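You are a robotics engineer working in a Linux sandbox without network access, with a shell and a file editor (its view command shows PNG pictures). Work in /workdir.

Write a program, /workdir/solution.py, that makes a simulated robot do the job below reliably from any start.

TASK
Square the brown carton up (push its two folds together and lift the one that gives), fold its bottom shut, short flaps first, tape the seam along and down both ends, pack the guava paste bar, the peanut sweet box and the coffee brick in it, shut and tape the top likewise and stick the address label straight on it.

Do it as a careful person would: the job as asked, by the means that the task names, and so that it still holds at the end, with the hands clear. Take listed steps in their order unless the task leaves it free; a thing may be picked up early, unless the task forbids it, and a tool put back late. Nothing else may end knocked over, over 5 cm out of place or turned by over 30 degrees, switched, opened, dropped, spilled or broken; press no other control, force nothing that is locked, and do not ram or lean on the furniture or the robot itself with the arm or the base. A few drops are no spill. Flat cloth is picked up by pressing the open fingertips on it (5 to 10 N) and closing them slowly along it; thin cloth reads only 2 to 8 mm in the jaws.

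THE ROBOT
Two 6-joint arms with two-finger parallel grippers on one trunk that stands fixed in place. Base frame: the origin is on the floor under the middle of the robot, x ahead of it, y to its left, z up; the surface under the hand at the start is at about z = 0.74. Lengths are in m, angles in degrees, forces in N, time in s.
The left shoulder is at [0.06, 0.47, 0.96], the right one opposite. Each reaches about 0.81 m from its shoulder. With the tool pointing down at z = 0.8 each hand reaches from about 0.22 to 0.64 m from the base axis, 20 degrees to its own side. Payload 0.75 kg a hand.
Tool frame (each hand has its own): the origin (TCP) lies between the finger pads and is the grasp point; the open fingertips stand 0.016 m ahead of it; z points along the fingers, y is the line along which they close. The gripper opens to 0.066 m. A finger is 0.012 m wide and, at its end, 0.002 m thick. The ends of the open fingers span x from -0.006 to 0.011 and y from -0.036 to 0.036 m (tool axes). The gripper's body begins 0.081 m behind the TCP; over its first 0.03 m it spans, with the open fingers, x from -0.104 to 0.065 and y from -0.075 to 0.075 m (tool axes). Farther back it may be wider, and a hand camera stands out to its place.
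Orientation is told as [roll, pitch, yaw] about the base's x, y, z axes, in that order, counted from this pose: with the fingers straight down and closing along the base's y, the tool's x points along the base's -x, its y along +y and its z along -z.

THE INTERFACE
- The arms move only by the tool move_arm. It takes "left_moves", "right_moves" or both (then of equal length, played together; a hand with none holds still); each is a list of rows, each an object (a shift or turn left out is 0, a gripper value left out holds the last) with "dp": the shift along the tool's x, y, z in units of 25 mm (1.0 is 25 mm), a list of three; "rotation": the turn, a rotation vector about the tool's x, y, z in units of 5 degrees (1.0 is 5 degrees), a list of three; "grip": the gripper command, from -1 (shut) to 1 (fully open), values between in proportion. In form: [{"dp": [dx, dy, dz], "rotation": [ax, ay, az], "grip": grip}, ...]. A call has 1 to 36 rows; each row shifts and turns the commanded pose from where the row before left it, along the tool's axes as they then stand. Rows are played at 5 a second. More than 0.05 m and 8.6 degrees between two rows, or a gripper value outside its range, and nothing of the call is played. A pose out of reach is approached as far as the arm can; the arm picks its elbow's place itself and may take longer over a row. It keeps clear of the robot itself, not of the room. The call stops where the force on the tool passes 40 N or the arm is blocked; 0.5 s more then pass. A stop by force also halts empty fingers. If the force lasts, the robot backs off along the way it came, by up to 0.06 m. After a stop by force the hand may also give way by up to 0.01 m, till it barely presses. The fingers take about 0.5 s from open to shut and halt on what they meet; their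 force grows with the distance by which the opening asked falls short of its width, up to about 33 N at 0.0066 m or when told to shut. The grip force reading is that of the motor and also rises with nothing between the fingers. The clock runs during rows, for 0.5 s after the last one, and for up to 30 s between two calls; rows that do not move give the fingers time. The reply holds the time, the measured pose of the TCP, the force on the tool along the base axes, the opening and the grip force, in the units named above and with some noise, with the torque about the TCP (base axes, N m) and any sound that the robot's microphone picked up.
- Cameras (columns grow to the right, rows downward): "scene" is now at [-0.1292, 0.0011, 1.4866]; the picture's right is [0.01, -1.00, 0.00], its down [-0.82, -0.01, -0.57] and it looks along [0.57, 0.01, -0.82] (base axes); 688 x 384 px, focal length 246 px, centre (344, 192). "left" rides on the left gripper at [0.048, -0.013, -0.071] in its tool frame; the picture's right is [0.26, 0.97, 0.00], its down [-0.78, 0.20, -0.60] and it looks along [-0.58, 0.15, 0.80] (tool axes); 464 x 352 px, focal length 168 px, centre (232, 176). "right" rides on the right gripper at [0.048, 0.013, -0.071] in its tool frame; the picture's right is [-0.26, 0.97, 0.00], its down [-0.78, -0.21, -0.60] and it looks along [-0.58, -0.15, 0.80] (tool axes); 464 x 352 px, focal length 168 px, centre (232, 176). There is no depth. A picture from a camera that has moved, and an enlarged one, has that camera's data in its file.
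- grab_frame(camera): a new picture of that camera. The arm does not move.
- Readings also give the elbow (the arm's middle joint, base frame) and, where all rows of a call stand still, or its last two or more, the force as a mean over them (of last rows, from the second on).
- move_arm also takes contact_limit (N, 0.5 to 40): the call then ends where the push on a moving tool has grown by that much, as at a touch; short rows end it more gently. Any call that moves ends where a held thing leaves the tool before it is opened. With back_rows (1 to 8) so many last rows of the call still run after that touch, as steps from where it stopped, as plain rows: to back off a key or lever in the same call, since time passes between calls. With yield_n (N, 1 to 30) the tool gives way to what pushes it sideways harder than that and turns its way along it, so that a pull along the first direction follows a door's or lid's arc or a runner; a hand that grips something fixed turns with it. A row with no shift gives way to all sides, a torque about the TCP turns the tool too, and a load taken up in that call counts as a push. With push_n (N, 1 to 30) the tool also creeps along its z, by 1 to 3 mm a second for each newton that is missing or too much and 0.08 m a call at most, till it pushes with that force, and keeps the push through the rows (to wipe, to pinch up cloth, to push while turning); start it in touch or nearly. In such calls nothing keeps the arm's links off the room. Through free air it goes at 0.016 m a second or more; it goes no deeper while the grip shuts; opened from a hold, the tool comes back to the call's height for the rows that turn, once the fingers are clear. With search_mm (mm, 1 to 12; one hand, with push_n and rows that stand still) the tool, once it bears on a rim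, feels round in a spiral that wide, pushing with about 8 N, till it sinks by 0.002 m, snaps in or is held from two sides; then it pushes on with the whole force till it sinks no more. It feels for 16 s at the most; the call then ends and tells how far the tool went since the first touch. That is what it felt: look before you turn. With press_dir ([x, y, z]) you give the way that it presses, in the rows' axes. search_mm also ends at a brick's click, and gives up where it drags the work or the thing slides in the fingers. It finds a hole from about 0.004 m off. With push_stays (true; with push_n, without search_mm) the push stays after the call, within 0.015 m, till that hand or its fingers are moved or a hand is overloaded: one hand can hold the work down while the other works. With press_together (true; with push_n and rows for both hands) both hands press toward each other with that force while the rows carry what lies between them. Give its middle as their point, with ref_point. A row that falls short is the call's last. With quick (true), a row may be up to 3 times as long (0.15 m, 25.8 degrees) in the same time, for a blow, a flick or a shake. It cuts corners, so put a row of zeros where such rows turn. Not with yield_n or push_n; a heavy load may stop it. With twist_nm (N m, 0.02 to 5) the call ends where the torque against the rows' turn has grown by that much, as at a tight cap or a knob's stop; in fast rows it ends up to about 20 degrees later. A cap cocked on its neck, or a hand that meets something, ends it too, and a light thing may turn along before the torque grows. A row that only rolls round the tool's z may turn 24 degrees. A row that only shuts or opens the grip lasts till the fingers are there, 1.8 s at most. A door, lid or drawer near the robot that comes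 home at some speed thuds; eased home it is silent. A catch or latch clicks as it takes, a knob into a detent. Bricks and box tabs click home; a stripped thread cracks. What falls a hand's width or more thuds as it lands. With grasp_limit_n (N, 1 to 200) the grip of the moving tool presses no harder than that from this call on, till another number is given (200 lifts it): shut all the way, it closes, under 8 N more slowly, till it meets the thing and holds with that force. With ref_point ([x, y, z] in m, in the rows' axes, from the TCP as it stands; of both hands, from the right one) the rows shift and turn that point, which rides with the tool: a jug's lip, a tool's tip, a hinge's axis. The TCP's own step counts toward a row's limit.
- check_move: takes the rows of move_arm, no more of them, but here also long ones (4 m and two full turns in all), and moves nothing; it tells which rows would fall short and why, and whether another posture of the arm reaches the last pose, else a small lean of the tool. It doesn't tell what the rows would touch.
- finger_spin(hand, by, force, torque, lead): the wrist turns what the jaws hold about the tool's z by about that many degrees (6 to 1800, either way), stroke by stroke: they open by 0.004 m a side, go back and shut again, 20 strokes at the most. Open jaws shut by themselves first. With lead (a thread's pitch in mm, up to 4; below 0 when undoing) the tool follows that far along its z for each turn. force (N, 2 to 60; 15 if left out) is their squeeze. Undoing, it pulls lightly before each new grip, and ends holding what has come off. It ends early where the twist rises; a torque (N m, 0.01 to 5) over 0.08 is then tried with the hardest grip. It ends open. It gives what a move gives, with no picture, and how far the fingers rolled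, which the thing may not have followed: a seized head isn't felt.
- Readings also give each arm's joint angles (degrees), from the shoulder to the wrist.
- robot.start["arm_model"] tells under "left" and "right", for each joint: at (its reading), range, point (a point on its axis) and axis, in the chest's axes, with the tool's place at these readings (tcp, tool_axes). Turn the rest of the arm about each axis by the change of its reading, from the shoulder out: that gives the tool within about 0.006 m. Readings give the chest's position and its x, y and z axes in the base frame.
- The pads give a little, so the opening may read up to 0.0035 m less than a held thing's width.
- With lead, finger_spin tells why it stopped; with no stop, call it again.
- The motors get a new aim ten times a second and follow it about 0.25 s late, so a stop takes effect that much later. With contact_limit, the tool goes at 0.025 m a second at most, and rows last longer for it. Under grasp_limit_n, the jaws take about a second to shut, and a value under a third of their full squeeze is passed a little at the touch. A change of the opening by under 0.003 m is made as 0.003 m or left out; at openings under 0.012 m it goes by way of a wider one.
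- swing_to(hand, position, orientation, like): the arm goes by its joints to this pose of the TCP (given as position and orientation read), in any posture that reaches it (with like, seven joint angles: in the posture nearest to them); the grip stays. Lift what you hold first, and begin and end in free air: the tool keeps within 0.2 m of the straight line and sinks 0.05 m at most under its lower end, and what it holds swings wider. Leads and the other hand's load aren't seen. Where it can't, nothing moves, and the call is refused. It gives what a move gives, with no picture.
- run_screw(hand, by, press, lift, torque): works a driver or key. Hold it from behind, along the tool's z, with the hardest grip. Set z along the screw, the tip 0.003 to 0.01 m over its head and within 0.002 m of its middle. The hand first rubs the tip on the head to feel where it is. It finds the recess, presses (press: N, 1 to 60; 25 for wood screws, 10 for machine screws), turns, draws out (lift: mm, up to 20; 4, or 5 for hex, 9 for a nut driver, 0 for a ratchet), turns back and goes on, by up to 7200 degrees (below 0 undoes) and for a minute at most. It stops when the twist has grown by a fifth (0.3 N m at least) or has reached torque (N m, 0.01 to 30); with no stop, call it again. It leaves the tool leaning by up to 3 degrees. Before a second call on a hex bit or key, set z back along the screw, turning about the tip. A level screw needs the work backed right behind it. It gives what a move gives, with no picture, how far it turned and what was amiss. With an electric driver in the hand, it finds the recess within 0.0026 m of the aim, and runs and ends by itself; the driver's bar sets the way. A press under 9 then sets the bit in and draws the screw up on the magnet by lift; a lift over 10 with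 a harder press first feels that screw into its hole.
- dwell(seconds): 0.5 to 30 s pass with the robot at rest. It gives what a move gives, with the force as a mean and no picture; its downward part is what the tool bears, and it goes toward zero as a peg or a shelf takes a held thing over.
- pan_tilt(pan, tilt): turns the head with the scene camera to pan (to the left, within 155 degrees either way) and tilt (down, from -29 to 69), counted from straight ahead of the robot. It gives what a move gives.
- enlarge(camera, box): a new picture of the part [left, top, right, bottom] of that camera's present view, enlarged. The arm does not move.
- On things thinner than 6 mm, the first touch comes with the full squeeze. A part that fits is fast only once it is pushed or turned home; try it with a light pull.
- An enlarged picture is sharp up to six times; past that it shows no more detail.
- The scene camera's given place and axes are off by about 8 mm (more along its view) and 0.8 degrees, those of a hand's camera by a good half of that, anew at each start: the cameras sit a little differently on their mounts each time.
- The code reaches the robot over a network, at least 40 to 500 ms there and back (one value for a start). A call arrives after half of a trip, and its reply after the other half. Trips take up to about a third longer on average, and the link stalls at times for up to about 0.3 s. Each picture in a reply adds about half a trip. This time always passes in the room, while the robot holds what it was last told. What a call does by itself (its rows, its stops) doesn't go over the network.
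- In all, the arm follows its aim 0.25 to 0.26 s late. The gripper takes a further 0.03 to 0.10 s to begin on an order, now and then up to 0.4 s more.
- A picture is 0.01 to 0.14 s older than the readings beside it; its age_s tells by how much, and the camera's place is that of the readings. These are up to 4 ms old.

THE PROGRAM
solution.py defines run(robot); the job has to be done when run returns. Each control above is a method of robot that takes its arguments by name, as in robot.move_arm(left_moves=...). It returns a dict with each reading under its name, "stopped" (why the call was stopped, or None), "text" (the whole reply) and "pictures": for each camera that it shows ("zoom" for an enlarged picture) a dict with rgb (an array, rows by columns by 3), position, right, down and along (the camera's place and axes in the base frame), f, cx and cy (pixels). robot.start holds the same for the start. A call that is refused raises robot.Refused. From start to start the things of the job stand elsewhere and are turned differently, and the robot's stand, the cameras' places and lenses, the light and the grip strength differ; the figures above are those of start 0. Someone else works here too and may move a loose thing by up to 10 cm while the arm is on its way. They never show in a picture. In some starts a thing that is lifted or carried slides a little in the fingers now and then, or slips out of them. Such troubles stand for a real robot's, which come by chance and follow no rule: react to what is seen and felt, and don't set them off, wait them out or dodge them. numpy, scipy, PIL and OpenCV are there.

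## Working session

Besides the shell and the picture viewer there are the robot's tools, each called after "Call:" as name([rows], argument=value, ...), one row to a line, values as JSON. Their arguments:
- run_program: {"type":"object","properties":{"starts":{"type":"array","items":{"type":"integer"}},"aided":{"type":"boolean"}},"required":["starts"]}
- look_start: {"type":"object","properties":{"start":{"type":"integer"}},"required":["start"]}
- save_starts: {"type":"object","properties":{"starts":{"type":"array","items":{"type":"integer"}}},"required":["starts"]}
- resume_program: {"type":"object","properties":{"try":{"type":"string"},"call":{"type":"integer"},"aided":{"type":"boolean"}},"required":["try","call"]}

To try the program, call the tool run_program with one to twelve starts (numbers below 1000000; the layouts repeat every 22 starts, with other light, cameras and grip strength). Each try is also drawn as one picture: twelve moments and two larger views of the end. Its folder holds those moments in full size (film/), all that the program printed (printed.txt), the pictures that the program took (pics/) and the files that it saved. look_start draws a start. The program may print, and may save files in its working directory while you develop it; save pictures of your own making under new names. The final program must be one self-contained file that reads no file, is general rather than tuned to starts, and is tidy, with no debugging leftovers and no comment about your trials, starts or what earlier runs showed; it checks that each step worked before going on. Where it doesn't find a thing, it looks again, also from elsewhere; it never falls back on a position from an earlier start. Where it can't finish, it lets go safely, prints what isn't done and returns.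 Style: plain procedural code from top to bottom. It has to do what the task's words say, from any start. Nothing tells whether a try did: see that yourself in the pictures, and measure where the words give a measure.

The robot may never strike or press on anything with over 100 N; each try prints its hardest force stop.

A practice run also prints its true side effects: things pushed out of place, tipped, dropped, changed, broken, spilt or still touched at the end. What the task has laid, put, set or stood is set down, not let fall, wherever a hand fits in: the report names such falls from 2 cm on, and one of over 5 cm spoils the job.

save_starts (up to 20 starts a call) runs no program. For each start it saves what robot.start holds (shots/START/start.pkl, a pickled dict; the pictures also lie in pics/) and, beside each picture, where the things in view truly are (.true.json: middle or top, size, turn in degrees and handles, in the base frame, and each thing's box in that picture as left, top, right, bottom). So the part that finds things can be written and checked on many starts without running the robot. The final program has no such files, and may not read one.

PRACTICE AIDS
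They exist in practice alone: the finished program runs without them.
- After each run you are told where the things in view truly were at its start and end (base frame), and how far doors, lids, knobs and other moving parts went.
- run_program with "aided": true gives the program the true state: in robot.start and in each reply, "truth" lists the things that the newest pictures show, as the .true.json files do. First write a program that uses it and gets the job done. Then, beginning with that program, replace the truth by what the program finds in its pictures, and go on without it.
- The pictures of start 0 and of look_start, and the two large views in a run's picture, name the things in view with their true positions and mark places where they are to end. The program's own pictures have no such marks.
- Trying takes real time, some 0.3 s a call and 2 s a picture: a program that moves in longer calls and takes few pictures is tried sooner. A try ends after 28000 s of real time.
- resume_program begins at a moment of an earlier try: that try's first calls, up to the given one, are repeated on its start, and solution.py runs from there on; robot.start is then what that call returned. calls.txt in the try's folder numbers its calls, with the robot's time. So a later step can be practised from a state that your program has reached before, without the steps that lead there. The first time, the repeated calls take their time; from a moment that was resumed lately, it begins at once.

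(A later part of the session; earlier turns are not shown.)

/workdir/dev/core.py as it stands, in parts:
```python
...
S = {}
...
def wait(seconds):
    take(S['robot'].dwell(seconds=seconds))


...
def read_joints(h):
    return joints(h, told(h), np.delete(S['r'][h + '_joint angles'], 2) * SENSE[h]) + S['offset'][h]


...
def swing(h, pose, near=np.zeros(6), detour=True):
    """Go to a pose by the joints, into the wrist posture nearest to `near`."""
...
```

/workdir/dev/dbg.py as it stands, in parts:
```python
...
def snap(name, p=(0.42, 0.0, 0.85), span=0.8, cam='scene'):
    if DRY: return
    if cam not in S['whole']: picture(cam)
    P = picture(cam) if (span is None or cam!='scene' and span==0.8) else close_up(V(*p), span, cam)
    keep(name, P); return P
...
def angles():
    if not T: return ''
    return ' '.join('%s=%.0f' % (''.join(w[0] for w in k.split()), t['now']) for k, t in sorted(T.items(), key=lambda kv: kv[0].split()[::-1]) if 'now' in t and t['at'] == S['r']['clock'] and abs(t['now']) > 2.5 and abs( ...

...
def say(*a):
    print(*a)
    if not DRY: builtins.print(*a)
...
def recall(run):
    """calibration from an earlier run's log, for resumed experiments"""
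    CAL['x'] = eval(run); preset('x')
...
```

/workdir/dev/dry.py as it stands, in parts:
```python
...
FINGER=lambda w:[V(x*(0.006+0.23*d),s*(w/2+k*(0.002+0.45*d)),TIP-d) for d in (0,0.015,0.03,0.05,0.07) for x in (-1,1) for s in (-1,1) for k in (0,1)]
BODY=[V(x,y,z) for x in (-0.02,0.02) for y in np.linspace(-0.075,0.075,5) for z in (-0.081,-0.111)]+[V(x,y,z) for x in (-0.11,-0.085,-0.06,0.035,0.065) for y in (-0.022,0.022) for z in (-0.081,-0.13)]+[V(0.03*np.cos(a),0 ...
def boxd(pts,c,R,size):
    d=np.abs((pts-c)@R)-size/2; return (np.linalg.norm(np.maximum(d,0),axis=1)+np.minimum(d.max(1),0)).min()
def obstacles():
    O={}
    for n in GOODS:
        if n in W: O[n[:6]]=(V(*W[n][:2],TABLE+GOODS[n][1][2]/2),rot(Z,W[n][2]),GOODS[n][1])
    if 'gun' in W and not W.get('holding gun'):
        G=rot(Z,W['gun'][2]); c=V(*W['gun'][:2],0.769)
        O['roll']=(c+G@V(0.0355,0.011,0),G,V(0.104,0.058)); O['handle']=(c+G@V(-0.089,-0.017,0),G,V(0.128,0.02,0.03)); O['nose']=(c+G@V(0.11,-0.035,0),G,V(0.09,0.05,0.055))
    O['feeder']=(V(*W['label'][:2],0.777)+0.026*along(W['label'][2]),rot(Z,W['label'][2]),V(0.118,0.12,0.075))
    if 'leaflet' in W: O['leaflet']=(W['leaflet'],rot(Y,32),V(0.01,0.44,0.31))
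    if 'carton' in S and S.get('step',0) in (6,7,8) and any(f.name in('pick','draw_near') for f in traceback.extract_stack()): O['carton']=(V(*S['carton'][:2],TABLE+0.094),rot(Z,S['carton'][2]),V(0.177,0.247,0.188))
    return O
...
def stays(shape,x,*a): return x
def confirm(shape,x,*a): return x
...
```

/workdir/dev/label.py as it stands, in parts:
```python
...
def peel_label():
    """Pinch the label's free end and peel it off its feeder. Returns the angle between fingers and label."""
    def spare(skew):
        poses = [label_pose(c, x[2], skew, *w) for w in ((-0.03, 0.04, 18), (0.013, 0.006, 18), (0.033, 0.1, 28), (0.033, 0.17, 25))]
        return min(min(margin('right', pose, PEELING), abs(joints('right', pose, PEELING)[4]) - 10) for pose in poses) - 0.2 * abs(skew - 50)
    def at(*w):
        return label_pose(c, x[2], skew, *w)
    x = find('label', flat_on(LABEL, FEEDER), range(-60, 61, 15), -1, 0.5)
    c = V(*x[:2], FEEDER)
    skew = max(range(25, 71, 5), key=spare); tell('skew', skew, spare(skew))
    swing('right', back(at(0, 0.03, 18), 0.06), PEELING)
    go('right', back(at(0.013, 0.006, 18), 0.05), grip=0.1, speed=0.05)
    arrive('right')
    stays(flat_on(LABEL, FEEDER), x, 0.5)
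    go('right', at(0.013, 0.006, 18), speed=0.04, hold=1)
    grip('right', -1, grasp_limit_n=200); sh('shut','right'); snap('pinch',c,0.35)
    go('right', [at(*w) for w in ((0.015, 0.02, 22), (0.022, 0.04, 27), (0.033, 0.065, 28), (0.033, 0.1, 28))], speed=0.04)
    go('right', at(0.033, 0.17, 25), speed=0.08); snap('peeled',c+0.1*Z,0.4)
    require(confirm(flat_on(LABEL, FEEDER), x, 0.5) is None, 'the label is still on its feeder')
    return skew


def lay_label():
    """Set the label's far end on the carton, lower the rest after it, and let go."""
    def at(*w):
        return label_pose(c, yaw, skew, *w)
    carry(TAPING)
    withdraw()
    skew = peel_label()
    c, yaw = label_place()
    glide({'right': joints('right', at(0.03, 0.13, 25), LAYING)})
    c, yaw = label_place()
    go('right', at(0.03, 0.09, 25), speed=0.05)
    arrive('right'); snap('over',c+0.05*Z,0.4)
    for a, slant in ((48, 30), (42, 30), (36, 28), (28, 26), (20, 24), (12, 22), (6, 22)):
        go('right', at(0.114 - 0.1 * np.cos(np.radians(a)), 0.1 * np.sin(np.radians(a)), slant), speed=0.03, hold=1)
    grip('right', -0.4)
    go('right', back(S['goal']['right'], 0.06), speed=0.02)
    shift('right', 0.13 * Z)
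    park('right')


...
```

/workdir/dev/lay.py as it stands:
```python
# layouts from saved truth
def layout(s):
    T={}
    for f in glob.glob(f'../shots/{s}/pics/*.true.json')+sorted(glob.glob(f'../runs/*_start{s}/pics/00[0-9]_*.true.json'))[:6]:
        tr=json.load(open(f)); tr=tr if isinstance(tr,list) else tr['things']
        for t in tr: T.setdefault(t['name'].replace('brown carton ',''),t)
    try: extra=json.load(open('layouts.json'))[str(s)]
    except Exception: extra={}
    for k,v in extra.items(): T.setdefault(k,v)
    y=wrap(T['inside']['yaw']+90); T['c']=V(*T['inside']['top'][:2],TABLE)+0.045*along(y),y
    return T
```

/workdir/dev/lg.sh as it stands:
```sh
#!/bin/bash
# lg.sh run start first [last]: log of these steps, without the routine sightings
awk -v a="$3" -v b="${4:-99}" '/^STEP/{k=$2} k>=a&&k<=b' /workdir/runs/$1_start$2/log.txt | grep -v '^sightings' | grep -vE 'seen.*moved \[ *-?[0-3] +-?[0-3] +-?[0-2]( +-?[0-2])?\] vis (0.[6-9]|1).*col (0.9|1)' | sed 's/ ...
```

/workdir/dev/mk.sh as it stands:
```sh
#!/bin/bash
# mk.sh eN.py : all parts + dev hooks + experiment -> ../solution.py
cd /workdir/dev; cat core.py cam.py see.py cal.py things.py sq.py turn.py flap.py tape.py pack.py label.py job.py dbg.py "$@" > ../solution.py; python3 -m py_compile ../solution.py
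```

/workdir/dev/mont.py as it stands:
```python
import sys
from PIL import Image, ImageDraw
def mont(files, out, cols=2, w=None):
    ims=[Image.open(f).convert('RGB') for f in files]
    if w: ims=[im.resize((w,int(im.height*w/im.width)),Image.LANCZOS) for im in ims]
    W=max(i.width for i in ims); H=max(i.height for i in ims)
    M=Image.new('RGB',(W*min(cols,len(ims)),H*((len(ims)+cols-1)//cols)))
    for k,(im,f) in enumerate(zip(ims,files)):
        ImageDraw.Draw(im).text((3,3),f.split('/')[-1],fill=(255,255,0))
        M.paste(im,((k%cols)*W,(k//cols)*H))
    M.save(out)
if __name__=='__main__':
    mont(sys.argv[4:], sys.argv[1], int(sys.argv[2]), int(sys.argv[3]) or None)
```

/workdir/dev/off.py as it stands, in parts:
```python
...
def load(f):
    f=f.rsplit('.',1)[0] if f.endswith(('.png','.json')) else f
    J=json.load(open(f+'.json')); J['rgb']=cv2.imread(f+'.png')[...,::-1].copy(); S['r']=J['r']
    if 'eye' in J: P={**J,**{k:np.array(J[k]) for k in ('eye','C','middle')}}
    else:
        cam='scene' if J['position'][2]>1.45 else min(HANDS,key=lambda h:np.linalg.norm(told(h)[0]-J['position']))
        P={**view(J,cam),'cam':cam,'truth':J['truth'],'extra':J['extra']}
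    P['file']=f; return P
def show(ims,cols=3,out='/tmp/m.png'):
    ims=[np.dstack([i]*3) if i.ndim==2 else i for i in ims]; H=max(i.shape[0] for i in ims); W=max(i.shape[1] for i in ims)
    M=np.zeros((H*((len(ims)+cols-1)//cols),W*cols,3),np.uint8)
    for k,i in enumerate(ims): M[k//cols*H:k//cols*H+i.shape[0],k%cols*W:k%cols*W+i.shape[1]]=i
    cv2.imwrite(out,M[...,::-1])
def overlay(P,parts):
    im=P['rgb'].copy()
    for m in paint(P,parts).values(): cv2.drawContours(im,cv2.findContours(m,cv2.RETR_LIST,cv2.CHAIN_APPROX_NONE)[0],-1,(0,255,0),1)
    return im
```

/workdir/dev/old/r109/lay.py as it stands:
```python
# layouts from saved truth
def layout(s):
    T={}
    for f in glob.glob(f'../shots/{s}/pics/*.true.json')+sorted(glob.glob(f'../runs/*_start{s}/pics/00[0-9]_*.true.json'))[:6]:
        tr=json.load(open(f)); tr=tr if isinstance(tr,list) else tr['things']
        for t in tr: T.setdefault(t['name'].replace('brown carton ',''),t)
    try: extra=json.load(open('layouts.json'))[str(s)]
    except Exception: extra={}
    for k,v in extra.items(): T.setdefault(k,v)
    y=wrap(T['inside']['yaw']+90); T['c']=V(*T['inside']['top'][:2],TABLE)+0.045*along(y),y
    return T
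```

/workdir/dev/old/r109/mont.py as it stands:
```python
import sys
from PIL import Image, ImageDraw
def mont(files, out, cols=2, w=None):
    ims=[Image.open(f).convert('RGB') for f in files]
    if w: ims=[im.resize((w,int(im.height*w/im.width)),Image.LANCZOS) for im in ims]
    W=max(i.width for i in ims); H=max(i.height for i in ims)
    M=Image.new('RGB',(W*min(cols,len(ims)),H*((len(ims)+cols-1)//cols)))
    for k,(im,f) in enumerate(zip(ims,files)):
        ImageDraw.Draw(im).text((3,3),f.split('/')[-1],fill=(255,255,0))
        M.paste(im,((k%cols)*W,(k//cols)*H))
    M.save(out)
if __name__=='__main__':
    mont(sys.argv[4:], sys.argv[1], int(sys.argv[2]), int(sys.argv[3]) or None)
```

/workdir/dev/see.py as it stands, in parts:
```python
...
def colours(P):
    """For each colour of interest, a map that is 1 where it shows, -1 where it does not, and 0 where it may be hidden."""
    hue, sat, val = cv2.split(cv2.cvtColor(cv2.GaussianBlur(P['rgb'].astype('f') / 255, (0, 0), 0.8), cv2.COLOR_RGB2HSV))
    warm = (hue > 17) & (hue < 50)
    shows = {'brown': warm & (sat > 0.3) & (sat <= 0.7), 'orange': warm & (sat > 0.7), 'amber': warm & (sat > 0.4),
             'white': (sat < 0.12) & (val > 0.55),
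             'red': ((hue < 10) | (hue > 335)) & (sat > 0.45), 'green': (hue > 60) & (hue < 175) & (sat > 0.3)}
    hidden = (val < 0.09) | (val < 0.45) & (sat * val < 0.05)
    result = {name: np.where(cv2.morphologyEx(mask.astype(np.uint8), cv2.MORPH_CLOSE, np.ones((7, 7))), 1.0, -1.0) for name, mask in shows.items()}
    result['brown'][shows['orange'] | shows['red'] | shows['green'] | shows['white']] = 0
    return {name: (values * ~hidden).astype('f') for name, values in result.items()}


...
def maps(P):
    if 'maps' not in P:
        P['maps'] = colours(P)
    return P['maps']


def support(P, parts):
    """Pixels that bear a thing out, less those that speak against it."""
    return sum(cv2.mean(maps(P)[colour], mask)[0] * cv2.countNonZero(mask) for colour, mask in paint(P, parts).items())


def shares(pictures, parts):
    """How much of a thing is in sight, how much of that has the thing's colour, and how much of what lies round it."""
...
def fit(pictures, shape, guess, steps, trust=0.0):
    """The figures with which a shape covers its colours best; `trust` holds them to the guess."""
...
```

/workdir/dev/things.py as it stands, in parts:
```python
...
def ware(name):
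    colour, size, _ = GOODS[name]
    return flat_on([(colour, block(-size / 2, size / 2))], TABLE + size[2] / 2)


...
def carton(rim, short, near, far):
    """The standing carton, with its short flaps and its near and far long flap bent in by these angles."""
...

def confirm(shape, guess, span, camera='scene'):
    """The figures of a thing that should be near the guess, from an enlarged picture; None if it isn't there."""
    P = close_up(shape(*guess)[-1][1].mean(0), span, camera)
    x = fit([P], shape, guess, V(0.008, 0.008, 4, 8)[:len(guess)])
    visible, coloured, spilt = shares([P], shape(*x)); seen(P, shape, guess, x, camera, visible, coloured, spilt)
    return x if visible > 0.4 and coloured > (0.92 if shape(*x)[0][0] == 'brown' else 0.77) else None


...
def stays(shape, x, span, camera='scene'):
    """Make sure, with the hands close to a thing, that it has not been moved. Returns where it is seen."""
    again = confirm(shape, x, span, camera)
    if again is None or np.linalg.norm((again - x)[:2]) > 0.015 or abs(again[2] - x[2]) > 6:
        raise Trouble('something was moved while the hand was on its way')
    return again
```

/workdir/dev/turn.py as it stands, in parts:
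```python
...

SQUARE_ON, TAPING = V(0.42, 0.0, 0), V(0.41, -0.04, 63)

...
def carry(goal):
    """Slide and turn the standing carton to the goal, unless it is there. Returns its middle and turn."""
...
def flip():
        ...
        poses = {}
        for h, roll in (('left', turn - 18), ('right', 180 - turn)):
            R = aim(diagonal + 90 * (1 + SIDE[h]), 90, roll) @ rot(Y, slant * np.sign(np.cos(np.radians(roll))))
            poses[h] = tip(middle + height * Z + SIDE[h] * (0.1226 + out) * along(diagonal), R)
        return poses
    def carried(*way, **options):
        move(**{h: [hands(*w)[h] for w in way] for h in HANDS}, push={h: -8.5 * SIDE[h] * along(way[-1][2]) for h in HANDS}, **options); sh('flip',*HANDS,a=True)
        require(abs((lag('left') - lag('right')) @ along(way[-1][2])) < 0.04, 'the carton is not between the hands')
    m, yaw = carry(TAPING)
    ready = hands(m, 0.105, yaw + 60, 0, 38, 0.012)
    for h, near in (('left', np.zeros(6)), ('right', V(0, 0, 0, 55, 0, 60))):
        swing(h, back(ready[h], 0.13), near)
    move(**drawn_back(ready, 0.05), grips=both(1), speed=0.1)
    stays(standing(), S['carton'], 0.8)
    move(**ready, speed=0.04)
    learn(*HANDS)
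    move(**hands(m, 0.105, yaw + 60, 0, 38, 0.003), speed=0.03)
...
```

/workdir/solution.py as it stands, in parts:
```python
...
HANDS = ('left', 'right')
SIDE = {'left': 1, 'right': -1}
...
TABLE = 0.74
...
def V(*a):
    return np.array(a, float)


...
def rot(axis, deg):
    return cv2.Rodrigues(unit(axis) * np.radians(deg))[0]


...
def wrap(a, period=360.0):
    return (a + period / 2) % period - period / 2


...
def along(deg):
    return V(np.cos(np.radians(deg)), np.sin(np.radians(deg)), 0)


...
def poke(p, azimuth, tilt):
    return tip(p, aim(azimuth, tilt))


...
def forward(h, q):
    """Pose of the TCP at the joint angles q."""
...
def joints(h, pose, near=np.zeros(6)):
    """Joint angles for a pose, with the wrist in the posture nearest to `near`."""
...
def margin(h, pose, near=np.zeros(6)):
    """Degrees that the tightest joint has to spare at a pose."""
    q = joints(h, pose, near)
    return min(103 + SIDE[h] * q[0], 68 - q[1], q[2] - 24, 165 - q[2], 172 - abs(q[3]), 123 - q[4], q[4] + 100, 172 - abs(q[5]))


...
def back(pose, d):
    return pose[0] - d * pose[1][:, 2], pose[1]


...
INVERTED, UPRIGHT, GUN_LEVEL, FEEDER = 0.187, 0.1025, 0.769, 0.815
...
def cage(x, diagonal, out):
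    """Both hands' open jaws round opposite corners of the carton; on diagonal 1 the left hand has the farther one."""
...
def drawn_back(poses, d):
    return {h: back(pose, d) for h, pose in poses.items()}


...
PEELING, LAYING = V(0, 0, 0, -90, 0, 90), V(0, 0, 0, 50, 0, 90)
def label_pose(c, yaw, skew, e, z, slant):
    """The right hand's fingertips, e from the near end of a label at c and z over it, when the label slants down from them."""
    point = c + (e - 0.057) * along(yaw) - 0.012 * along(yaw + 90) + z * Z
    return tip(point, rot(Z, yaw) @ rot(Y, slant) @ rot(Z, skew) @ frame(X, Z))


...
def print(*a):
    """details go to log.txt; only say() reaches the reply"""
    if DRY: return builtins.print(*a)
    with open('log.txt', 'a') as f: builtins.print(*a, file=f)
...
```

View /tmp/m.png

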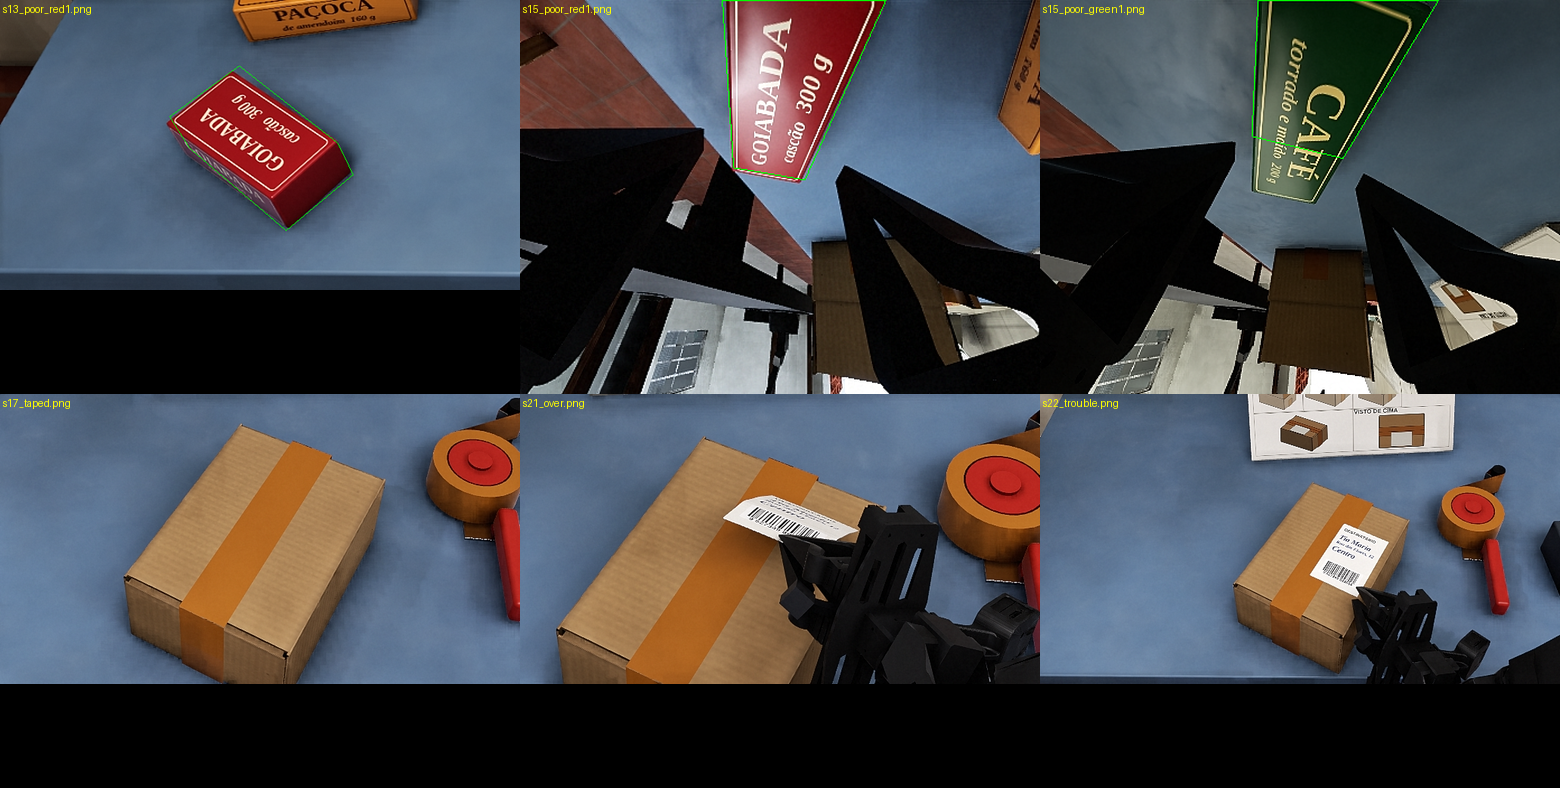

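```bash
cd /workdir/dev; W=220 ./lg.sh 110 3 3 3 | head -12; W=220 ./lg.sh 110 8 3 3 | head -12; W=220 ./lg.sh 110 8 1 1 | head -30;  python3 mont.py /tmp/m.png 3 520 ../runs/110_start3/s07_trouble.png ../runs/110_start8/s05_trouble.png ../runs/110_start8/s01_table.png ../runs/110_start8/s02_trouble.png ../runs/110_start8/s03_table.png ../runs/110_start3/s10_taped.png
```

```text
STEP 3 #106 188s folding the bottom long flaps [[0.421488660521445, 0.0030022528232091696, -0.1738271626403962], 0.187, 84, 0, 0]
carried 205s |l 338 78 833 lag 2,1,-2 F0,5,4 |r 477 -163 833 lag -3,3,0 F5,-7,4 lbf=84 rbf=84 ftf=6 lw=88 in[394, -37, 923] -29.0 
 seen brown5 scene [397 -36 61] moved [-13 4 -2] vis 0.94 col 0.97 spilt 0.08
 seen brown5 scene [410 -30 54] moved [14 6 -6] vis 0.94 col 0.97 spilt 0.09
TROUBLE #122 213s something was moved while the hand was on its way | fold_long:1019 stays:687
at 213s |l 463 92 1008 lag 1,-0,0 F2,-0,3 |r 331 -164 1008 lag 0,0,0 F-5,-2,-0 
 seen brown5 scene [411 -30 54] moved [14 6 -7] vis 0.94 col 0.97 spilt 0.09
carried 238s |l 338 79 831 lag 2,1,-1 F-10,15,7 |r 479 -163 835 lag -5,4,-2 F3,-7,5 lbf=83 rbf=84 btf=-4 lw=88 in[399, -36, 922] -28.0 
 seen brown5 scene [404 -37 64] moved [-6 3 1] vis 0.93 col 0.98 spilt 0.09
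fold12 f4 251s |l 444 46 1013 lag -4,-1,-4 F-8,9,-1 |r 372 -119 1008 lag -1,1,-0 F-8,-8,-0 bbf=9 fbf=10 lbf=83 rbf=83 lw=89 in[397, -34, 921] -27.0 
fold22 f5 253s |l 443 39 1010 lag -9,-5,-5 F-2,9,1 |r 377 -110 1005 lag -1,2,1 F-7,-8,2 bbf=15 fbf=17 lbf=84 rbf=83 in[399, -33, 921] -27.0 
fold30 f8 254s |l 438 30 1006 lag -8,-4,-5 F-3,12,3 |r 381 -100 1001 lag -1,2,0 F-9,-11,3 bbf=24 fbf=25 lbf=84 rbf=84 in[401, -33, 921] -28.0 
STEP 3 #141 195s folding the bottom long flaps [[0.42217240126143335, 0.0036410137022702396, -0.1488023904970248], 0.187, 84, 0, 0]
carried 209s |l 343 82 834 lag -3,-2,-3 F-5,13,8 |r 477 -165 831 lag -3,5,2 F-2,-8,1 lbf=84 rbf=84 ftf=4 lw=88 in[402, -36, 921] -31.0 
 seen brown5 scene [402 -36 62] moved [-8 4 -1] vis 0.86 col 0.98 spilt 0.04
 seen brown5 scene [415 -31 56] moved [13 5 -6] vis 0.88 col 0.98 spilt 0.06
TROUBLE #157 216s something was moved while the hand was on its way | fold_long:1019 stays:687
at 216s |l 464 92 1008 lag 2,1,1 F0,0,3 |r 337 -167 1007 lag 2,2,2 F-5,-3,0 
 seen brown5 scene [415 -30 56] moved [13 6 -6] vis 0.88 col 0.98 spilt 0.06
carried 238s |l 340 81 831 lag 0,-1,-1 F-5,12,6 |r 479 -163 832 lag -5,4,1 F10,-4,2 lbf=83 rbf=83 lw=88 in[402, -34, 921] -27.0 
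 seen brown5 scene [406 -32 64] moved [-4 8 1] vis 0.87 col 0.98 spilt 0.04
fold12 f4 248s |l 448 49 1013 lag -6,0,-5 F-1,6,1 |r 372 -115 1008 lag -1,1,1 F-8,-9,-0 bbf=9 fbf=10 lbf=83 rbf=83 lw=89 in[400, -30, 921] -27.0 
fold22 f5 250s |l 446 41 1013 lag -10,-4,-8 F1,6,4 |r 378 -104 1005 lag -1,2,0 F-8,-10,2 bbf=15 fbf=18 lbf=84 rbf=83 in[403, -29, 921] -27.0 
fold30 f8 251s |l 442 34 1009 lag -10,-5,-7 F-0,11,3 |r 381 -96 1002 lag -0,1,-0 F-9,-12,3 bbf=23 fbf=24 lbf=84 rbf=84 in[404, -28, 921] -27.0 
STEP 1 #38 60s squaring the carton up []
 seen red1 scene [336 361 70] moved [-2 -1 10] vis 0.98 col 0.94 spilt 0.00
 seen green1 scene [453 429 64] moved [0 2 4] vis 0.93 col 0.95 spilt 0.00
 seen brown1 scene [477 156 -4] moved [23 3 -4] vis 0.98 col 0.99 spilt 0.00
 room [ 0.477 0.157 -3.518] [0.014 0.024] [ 0.477 0.157 -3.518] [0.014 0.024]
table 72s |l 486 297 759 lag -1,-1,2 F4,-2,5 |r 483 -144 768 lag 1,1,3 F4,4,5 
squeezed 76s |l 488 293 760 lag -3,-5,-0 F3,20,4 |r 484 -128 768 lag 0,-6,3 F-9,-23,10 in[431, 167, 829] -95.0 
 7 420 0 4.5
 14 420 1 11.3
 24 420 8 21.2
 36 420 32 37.7
 stop: row 4 (right hand): passed its limit at 40 N 
TROUBLE #67 82s a move was cut short (stopped in row 4 (right hand): the force on the tool passed its limit at 40 N (the readings are from after the stop)) | erect:1400 square:823 open_up:792
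at 82s |l 474 248 771 lag 0,0,0 F-0,2,-0 |r 460 -79 892 lag 0,0,0 F-1,-2,2 
 seen red1 scene [336 361 70] moved [-2 0 10] vis 0.98 col 0.95 spilt 0.00
 seen green1 scene [454 428 65] moved [0 2 5] vis 0.93 col 0.95 spilt 0.00
 seen brown1 scene [452 182 6] moved [17 -7 -4] vis 0.97 col 0.99 spilt 0.06
 room [0.452 0.182 6.396] [-0.001 0.005] [0.452 0.182 6.396] [-0.001 0.005]
table 103s |l 438 322 759 lag -1,-1,2 F3,-2,4 |r 510 -113 768 lag 2,0,3 F4,4,6 
squeezed 106s |l 439 318 760 lag -1,-6,-0 F1,20,2 |r 510 -96 768 lag 0,-7,3 F-5,-22,13 lw=6 in[402, 185, 829] -85.0 
 7 419 1 9.2
 14 419 5 17.0
 24 419 14 26.6
 36 419 33 40.0
 50 419 80 63.5
 62 419 87 67.2
 72 419 99 73.7
upright5 117s |l 418 147 778 lag 2,-8,7 F-0,6,-3 |r 431 -99 922 lag -15,-2,-7 F0,-5,12 lw=93 in[370, 3, 841] -89.0 
upright7 118s |l 411 138 779 lag 9,1,6 F-1,3,-3 |r 423 -90 922 lag -7,-10,-6 F-3,-6,7 lw=101 in[363, -7, 842] -90.0 
press 120s |l 410 136 779 lag 10,3,6 F-2,4,-3 |r 421 -82 919 lag -5,-19,-4 F3,-0,14 lw=105 in[362, -9, 842] -90.0 
```

View /tmp/m.png

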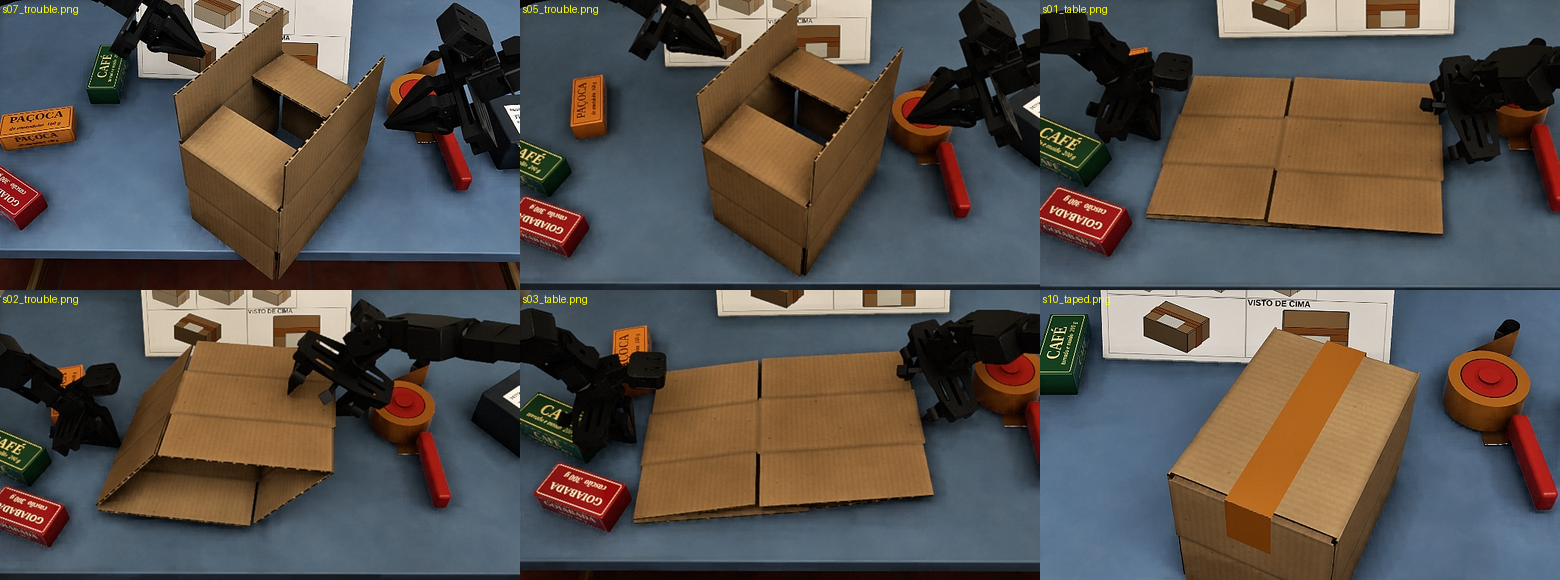

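```bash
cd /workdir/dev; cat > k40.py <<'P'
exec(open('/workdir/solution.py').read()); exec(open('lay.py').read())
for s in range(22):
    l=layout(s)['address label']; x=V(*l['centre'][:2],wrap(l['yaw']+90,180)); c=V(*x[:2],FEEDER)
    def spare(skew):
        poses = [label_pose(c, x[2], skew, *w) for w in ((-0.03, 0.04, 18), (0.013, 0.006, 18), (0.033, 0.1, 28), (0.033, 0.17, 25))]
        return min(min(margin('right', pose, PEELING), abs(joints('right', pose, PEELING)[4]) - 10) for pose in poses)
    builtins.print(s,x.round(2),[int(spare(k)) for k in range(25,76,5)])
for yaw,m in ((62,V(0.41,-0.04,TABLE)),(57,V(0.395,-0.04,TABLE)),(72,V(0.44,-0.03,TABLE))):
  for skew in (30,40,50,60,70):
    p=back(label_pose(m-0.04*along(yaw)+0.1045*Z,yaw-90,skew,0.0145,0.01,22),0.03); builtins.print(yaw,skew,(p[0]-0.2*p[1][:,2]).round(3),joints('right',p,LAYING).round())
P
python3 k40.py; cat off.py
```

```text
# offline helpers
import json,glob,sys,time,pickle,os
for f in ('core','cam','see','cal','things'): exec(open(f'/workdir/dev/{f}.py').read())
np.set_printoptions(precision=2,suppress=True,linewidth=200)
def reset(): S.update(offset={h: np.zeros(6) for h in HANDS}, mount={c: np.zeros(6) for c in HANDS + ('scene',)})
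reset()
def load(f):
    f=f.rsplit('.',1)[0] if f.endswith(('.png','.json')) else f
    J=json.load(open(f+'.json')); J['rgb']=cv2.imread(f+'.png')[...,::-1].copy(); S['r']=J['r']
    if 'eye' in J: P={**J,**{k:np.array(J[k]) for k in ('eye','C','middle')}}
    else:
        cam='scene' if J['position'][2]>1.45 else min(HANDS,key=lambda h:np.linalg.norm(told(h)[0]-J['position']))
        P={**view(J,cam),'cam':cam,'truth':J['truth'],'extra':J['extra']}
    P['file']=f; return P
def show(ims,cols=3,out='/tmp/m.png'):
    ims=[np.dstack([i]*3) if i.ndim==2 else i for i in ims]; H=max(i.shape[0] for i in ims); W=max(i.shape[1] for i in ims)
    M=np.zeros((H*((len(ims)+cols-1)//cols),W*cols,3),np.uint8)
    for k,i in enumerate(ims): M[k//cols*H:k//cols*H+i.shape[0],k%cols*W:k%cols*W+i.shape[1]]=i
    cv2.imwrite(out,M[...,::-1])
def overlay(P,parts):
    im=P['rgb'].copy()
    for m in paint(P,parts).values(): cv2.drawContours(im,cv2.findContours(m,cv2.RETR_LIST,cv2.CHAIN_APPROX_NONE)[0],-1,(0,255,0),1)
    return imTraceback (most recent call last):
  File "/workdir/dev/k40.py", line 3, in <module>
    l=layout(s)['address label']; x=V(*l['centre'][:2],wrap(l['yaw']+90,180)); c=V(*x[:2],FEEDER)
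      ~~~~~~^^^
  File "<string>", line 4, in layout
NameError: name 'glob' is not defined. Did you forget to import 'glob'?
```

```bash
cd /workdir/dev; sed -i '1s/^/import glob\n/' k40.py; python3 k40.py; python3 -c "
import cv2,glob
print(sorted(glob.glob('/workdir/runs/110_start5/pics/*'))[:12])"
```

```text
0 [ 0.52 -0.43  0.  ] [13, 15, 14, 12, 12, 11, 10, 9, 9, 8, 5]
1 [ 0.57 -0.48  0.  ] [12, 10, 8, 7, 6, 5, 4, 2, 1, 0, -1]
2 [  0.42  -0.44 -27.  ] [-76, -7, -8, -8, -7, -5, -2, 0, 3, 7, 10]
3 [ 0.49 -0.47  5.  ] [14, 14, 14, 13, 12, 12, 11, 10, 5, 1, -3]
4 [ 0.52 -0.43  0.  ] [13, 15, 14, 12, 12, 11, 10, 9, 9, 8, 5]
5 [ 0.41 -0.49  1.  ] [3, 6, 10, 14, 17, 15, 11, 7, 3, 0, -4]
6 [ 0.53 -0.46  7.  ] [13, 12, 10, 9, 8, 8, 7, 6, 5, 1, -3]
7 [ 0.48 -0.43  7.  ] [11, 14, 14, 13, 13, 12, 12, 11, 8, 3, 0]
8 [ 0.51 -0.48 35.  ] [12, 10, 8, 3, -1, -6, -11, -16, -20, -25, -30]
9 [ 0.45 -0.48  1.  ] [7, 10, 14, 15, 15, 15, 14, 10, 5, 1, -2]
10 [ 0.6  -0.43  0.  ] [13, 10, 8, 6, 5, 4, 2, 1, 0, -1, -2]
11 [  0.64  -0.43 -11.  ] [12, 15, 11, 8, 6, 5, 3, 2, 0, 0, -2]
12 [ 0.48 -0.45  5.  ] [11, 15, 14, 14, 13, 13, 12, 11, 7, 2, -1]
13 [ 0.52 -0.43  0.  ] [13, 15, 14, 12, 12, 11, 10, 9, 9, 8, 5]
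14 [ 0.46 -0.47 24.  ] [16, 15, 15, 12, 7, 3, -1, -5, -10, -14, -18]
15 [ 0.52 -0.43  0.  ] [13, 15, 14, 12, 12, 11, 10, 9, 9, 8, 5]
16 [ 0.49 -0.43  2.  ] [8, 11, 14, 14, 14, 13, 13, 12, 11, 7, 2]
17 [  0.65  -0.49 -32.  ] [-91, -7, 9, 14, 19, 15, 12, 10, 8, 6, 4]
18 [  0.55  -0.49 -31.  ] [-4, -3, 13, 14, 15, 17, 19, 17, 16, 15, 14]
19 [ 0.61 -0.5   3.  ] [7, 5, 4, 2, 1, 0, -1, -3, -4, -6, -9]
20 [ 0.52 -0.43  0.  ] [13, 15, 14, 12, 12, 11, 10, 9, 9, 8, 5]
21 [ 0.57 -0.48  0.  ] [12, 10, 8, 7, 6, 5, 4, 2, 1, 0, -1]
62 30 [ 0.116 -0.082  0.934] [ 82.  34. 110.  92. -68.  63.]
62 40 [ 0.12  -0.123  0.925] [ 80.  31. 120.  77. -64.  75.]
62 50 [ 0.131 -0.163  0.914] [ 77.  30. 128.  60. -64.  87.]
62 60 [ 0.148 -0.2    0.9  ] [ 72.  30. 134.  41. -67.  99.]
62 70 [ 0.171 -0.233  0.886] [ 65.  32. 138.  22. -74. 107.]
57 30 [ 0.099 -0.056  0.934] [ 85.  36. 104.  99. -73.  60.]
57 40 [ 0.099 -0.098  0.925] [ 84.  33. 115.  86. -68.  71.]
57 50 [ 0.106 -0.138  0.914] [ 82.  31. 124.  71. -66.  83.]
57 60 [ 0.12  -0.177  0.9  ] [ 78.  31. 131.  54. -68.  95.]
57 70 [ 0.14  -0.212  0.886] [ 73.  33. 136.  36. -73. 104.]
72 30 [ 0.158 -0.122  0.934] [ 74.  30. 118.  75. -58.  69.]
72 40 [ 0.169 -0.163  0.925] [ 70.  28. 126.  56. -57.  83.]
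72 50 [ 0.186 -0.2    0.914] [ 65.  28. 132.  35. -59.  95.]
72 60 [ 0.21  -0.233  0.9  ] [ 58.  30. 135.  15. -65. 105.]
72 70 [ 0.238 -0.262  0.886] [ 49.  33. 135.  -4. -71. 112.]
['/workdir/runs/110_start5/pics/000_left.json', '/workdir/runs/110_start5/pics/000_left.png', '/workdir/runs/110_start5/pics/000_right.json', '/workdir/runs/110_start5/pics/000_right.png', '/workdir/runs/110_start5/pics/000_scene.json', '/workdir/runs/110_start5/pics/000_scene.png', '/workdir/runs/110_start5/pics/004_left.json', '/workdir/runs/110_start5/pics/004_left.png', '/workdir/runs/110_start5/pics/005_right.json', '/workdir/runs/110_start5/pics/005_right.png', '/workdir/runs/110_start5/pics/006_scene.json', '/workdir/runs/110_start5/pics/006_scene.png']
```

```bash
cd /workdir/dev; python3 - <<'P'
s=open('see.py').read()
s=s.replace("""    warm = (hue > 17) & (hue < 50)
""","""    warm, red, green = (hue > 17) & (hue < 50), (hue < 10) | (hue > 335), (hue > 60) & (hue < 175)
""")
s=s.replace("""             'white': (sat < 0.12) & (val > 0.55),
             'red': ((hue < 10) | (hue > 335)) & (sat > 0.45), 'green': (hue > 60) & (hue < 175) & (sat > 0.3)}""",
"""             'white': (sat < 0.12) & (val > 0.55), 'red': red & (sat > 0.45), 'green': green & (sat > 0.3)}""")
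s=s.replace("""    return {name: (values * ~hidden)""","""    for name, tint in (('red', red | (hue > 290)), ('orange', warm & (val > 0.75)), ('green', green)):
        result[name][(result[name] < 0) & (tint | shows['white'])] = 0
    return {name: (values * ~hidden)""")
open('see.py','w').write(s)
s=open('things.py').read()
s=s.replace("def confirm(shape, guess, span, camera='scene'):","def confirm(shape, guess, span, camera='scene', trust=0.0):")
s=s.replace("V(0.008, 0.008, 4, 8)[:len(guess)])","V(0.008, 0.008, 4, 8)[:len(guess)], trust)")
s=s.replace("again = confirm(shape, x, span, camera)","again = confirm(shape, x, span, camera, trust=400)")
open('things.py','w').write(s)
s=open('turn.py').read()
s=s.replace("SQUARE_ON, TAPING = V(0.42, 0.0, 0), V(0.41, -0.04, 63)","SQUARE_ON, TAPING, LABELLING = V(0.42, 0.0, 0), V(0.41, -0.04, 63), V(0.445, -0.025, 69)")
open('turn.py','w').write(s)
s=open('label.py').read()
s=s.replace("carry(TAPING)","carry(LABELLING)").replace("back(S['goal']['right'], 0.06), speed=0.02)","back(S['goal']['right'], 0.035), speed=0.02)")
s=s.replace("range(25, 71, 5)","range(25, 76, 5)")
open('label.py','w').write(s)
P
cat > k41.py <<'P'
exec(open('off.py').read())
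# stays() on the pictures that gave false alarms
for f,shape,g in (('110_start3/s15_poor_red1',ware('guava paste bar'),V(.386,.405,54)),('110_start8/s15_poor_green1',ware('coffee brick'),V(.453,.429,64)),
                  ('110_start3/s07_trouble',carton(.187,84,0,0),V(.397,-.036,61)),('110_start8/s05_trouble',carton(.187,84,0,0),V(.402,-.036,62))):
    P=load('../runs/'+f)
    for d in ((0,0,0),(0.02,0,0),(0,0.02,0),(-0.02,0,0),(0,-0.02,0),(0,0,10)):
        x=fit([P],shape,g+d,V(.008,.008,4),400); print(f,d,((x-g-d)*(1000,1000,1)).round(),np.round(shares([P],shape(*x)),2))
P
python3 k41.py; ./mk.sh all.py; python3 dry.py 12 13 2>&1 | cut -c1-500
```

```text
110_start3/s15_poor_red1 (0, 0, 0) [-0.  4.  2.] [0.59 0.88 0.01]
110_start3/s15_poor_red1 (0.02, 0, 0) [-15.   9.   3.] [0.59 0.89 0.  ]
110_start3/s15_poor_red1 (0, 0.02, 0) [ 5. -7.  2.] [0.59 0.89 0.03]
110_start3/s15_poor_red1 (-0.02, 0, 0) [14. -3.  1.] [0.6  0.85 0.03]
110_start3/s15_poor_red1 (0, -0.02, 0) [-7. 12.  3.] [0.59 0.85 0.04]
110_start3/s15_poor_red1 (0, 0, 10) [ 1.  2. -2.] [0.59 0.89 0.  ]
110_start8/s15_poor_green1 (0, 0, 0) [0. 2. 1.] [0.8  0.97 0.  ]
110_start8/s15_poor_green1 (0.02, 0, 0) [-16.   7.   2.] [0.8  0.98 0.  ]
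110_start8/s15_poor_green1 (0, 0.02, 0) [ 7. -5.  1.] [0.82 0.97 0.01]
110_start8/s15_poor_green1 (-0.02, 0, 0) [18. -2.  0.] [0.8  0.97 0.01]
110_start8/s15_poor_green1 (0, -0.02, 0) [-3. 13.  2.] [0.79 0.96 0.04]
110_start8/s15_poor_green1 (0, 0, 10) [ 3.  0. -3.] [0.81 0.95 0.03]
110_start3/s07_trouble (0, 0, 0) [11.  4. -5.] [0.94 0.97 0.1 ]
110_start3/s07_trouble (0.02, 0, 0) [-4.  4. -5.] [0.94 0.97 0.11]
110_start3/s07_trouble (0, 0.02, 0) [  9. -12.  -6.] [0.94 0.96 0.1 ]
110_start3/s07_trouble (-0.02, 0, 0) [21.  4. -3.] [0.94 0.94 0.13]
110_start3/s07_trouble (0, -0.02, 0) [ 9. 22. -3.] [0.94 0.96 0.11]
110_start3/s07_trouble (0, 0, 10) [  6.   3. -11.] [0.95 0.95 0.15]
110_start8/s05_trouble (0, 0, 0) [11.  5. -5.] [0.87 0.98 0.09]
110_start8/s05_trouble (0.02, 0, 0) [-5.  4. -5.] [0.88 0.99 0.09]
110_start8/s05_trouble (0, 0.02, 0) [ 10. -13.  -5.] [0.87 0.98 0.09]
110_start8/s05_trouble (-0.02, 0, 0) [23.  4. -3.] [0.87 0.97 0.12]
110_start8/s05_trouble (0, -0.02, 0) [11. 23. -4.] [0.87 0.98 0.09]
110_start8/s05_trouble (0, 0, 10) [  8.   3. -11.] [0.88 0.97 0.13]
COMMON
  withdraw:313 r m=-8 q=[  6  55  16  50 115 -86] dq4=2
  press_label:1385(swing) r m=-4 q=[ 43  55  20   0 105  64] dq4=0
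  withdraw:313 r m=-0 q=[ 53  45  24   0 111  74] dq4=0
0 
1 
2 
3 
4 
5 
6 
7 
8 
9 
10 
11 
12 
13 
14 
15 
16 
17 
18 
19 
20 
21 
```

```bash
cd /workdir/dev; cat > k42.py <<'P'
exec(open('off.py').read())
ims=[]
for f,shape,g in (('110_start3/s07_trouble',carton(.187,84,0,0),V(.397,-.036,61)),('110_start8/s05_trouble',carton(.187,84,0,0),V(.402,-.036,62))):
    P=load('../runs/'+f); x=fit([P],shape,g,V(.008,.008,4),0)
    m=(maps(P)['brown']*100+127).astype(np.uint8)
    ims+=[overlay(P,shape(*g))[:,150:600],overlay(P,shape(*x))[:,150:600],m[:,150:600]]; print(support(P,shape(*g)),support(P,shape(*x)),{k:(v.get('centre'),v.get('yaw')) for k,v in P['truth'].items() if 'wall' in k or k=='brown carton'})
show(ims)
P
python3 k42.py
```

```text
48776.99999999999 53155.0 {'brown carton': ([0.348, -0.097, 0.876], -37.0), 'back wall': ([0.457, 0.038, 0.876], None), 'left wall': ([0.305, 0.044, 0.876], None), 'right wall': ([0.5, -0.102, 0.876], None)}
45298.00000000001 50072.00000000001 {'back wall': ([0.46, 0.04, 0.876], None), 'left wall': ([0.308, 0.038, 0.876], None), 'brown carton': ([0.359, -0.101, 0.876], -34.0), 'right wall': ([0.511, -0.098, 0.876], None)}
```

View /tmp/m.png

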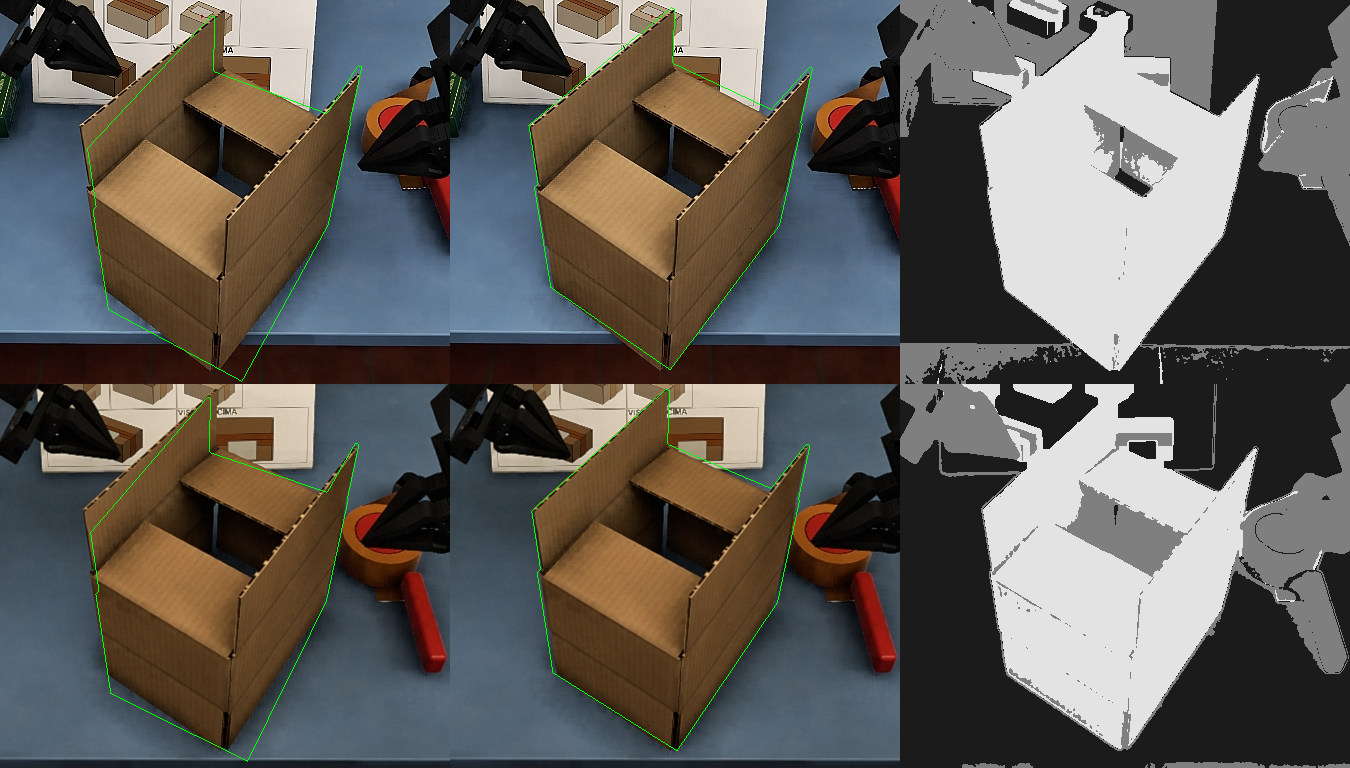

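```bash
cd /workdir/dev; sed -n 112,126p ../runs/110_start3/calls.txt | cut -c1-330; cat > k43.py <<'P'
import glob
exec(open('/workdir/solution.py').read())
src=open('dry.py').read(); exec(src[src.index('FINGER='):src.index('def obstacles')])
print=builtins.print
m,yaw,rim=V(.397,-.036,TABLE),61,.187
def ready(h,az): return back(poke(m+SIDE[h]*(0.087+0.055)*along(yaw)+(rim+0.073)*Z,az,55),0.08)
for h,az in zip(HANDS,(-100,88)):
    a=joints(h,drawn_back(cage(TAPING,1,0.01),0.12)[h]); b=joints(h,ready(h,az)); print(h,a.round(),b.round())
    for t in np.linspace(0,1,9):
        p,R=forward(h,a+(b-a)*t); pts=p+np.array(FINGER(0.066)+BODY)@R.T
        print('  ',p.round(3),R[:,2].round(2),round(1000*boxd(pts,m+0.136*Z,rot(Z,yaw),V(.177,.247,.272))))
P
python3 k43.py
```

```text
112 196.8 s move_arm
113 201.7 s move_arm
114 202.9 s move_arm
115 204.1 s move_arm
116 205.4 s move_arm
117 207.0 s move_arm
118 207.3 s enlarge
119 210.0 s swing_to
120 211.9 s swing_to
121 213.4 s move_arm
122 213.7 s enlarge
123 214.2 s enlarge
124 216.1 s move_arm
125 218.2 s swing_to
126 219.8 s move_arm
left [-39.  -1. 147.  52. -30. -31.] [-18.  23.  75. -56.  79.  92.]
   [0.298 0.179 0.898] [ 0.33 -0.76 -0.56] 76
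   [0.377 0.196 0.904] [ 0.53 -0.6  -0.61] 68
   [0.432 0.219 0.907] [ 0.61 -0.42 -0.67] 89
   [0.465 0.237 0.909] [ 0.58 -0.3  -0.76] 107
   [0.481 0.24  0.913] [ 0.47 -0.27 -0.84] 119
   [0.486 0.229 0.926] [ 0.32 -0.34 -0.88] 124
   [0.486 0.206 0.953] [ 0.16 -0.48 -0.86] 123
   [0.484 0.182 0.996] [ 0.01 -0.66 -0.75] 112
   [0.479 0.165 1.055] [-0.14 -0.81 -0.57] 108
right [  10.   34.   80.   47.   79. -112.] [ 15. -14. 123.  59.  66. -97.]
   [ 0.502 -0.25   0.916] [-0.21  0.69 -0.69] 72
   [ 0.485 -0.245  0.943] [-0.18  0.71 -0.68] 67
   [ 0.467 -0.241  0.967] [-0.15  0.72 -0.67] 57
   [ 0.446 -0.238  0.989] [-0.12  0.74 -0.66] 46
   [ 0.423 -0.236  1.008] [-0.09  0.76 -0.65] 43
   [ 0.4   -0.235  1.024] [-0.06  0.78 -0.63] 52
   [ 0.375 -0.235  1.037] [-0.03  0.79 -0.61] 68
   [ 0.351 -0.236  1.048] [ 0.    0.8  -0.59] 84
   [ 0.325 -0.238  1.055] [ 0.03  0.82 -0.57] 101
```

```bash
cd /workdir/dev; cat > e_t.py <<'P'
import re
def main(robot):
    recall(CALSTR); S.update(carton=V(.397,-.036,61),rim=.187,short=84,near=0,far=0); m,yaw,rim=V(.397,-.036,TABLE),61,.187
    def look(tag): snap(tag); say(tag,angles(),S['q']['left'].round(),read_joints('left').round(),read_joints('right').round())
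    def ready(h,az,out): return poke(m+SIDE[h]*(0.092+out)*along(yaw)+(rim+0.073)*Z,az,55)
    look('a'); wait(4); look('waited')
    swing('left',back(ready('left',-100,0.05),0.08)); look('left')
    swing('right',back(ready('right',88,0.05),0.08)); look('right')
P
echo "CALSTR=r'''$(grep -o 'CAL .*' ../runs/110_start3/log.txt | cut -c5-)'''" >> e_t.py; ./mk.sh e_t.py
```

```text
(no output)
```

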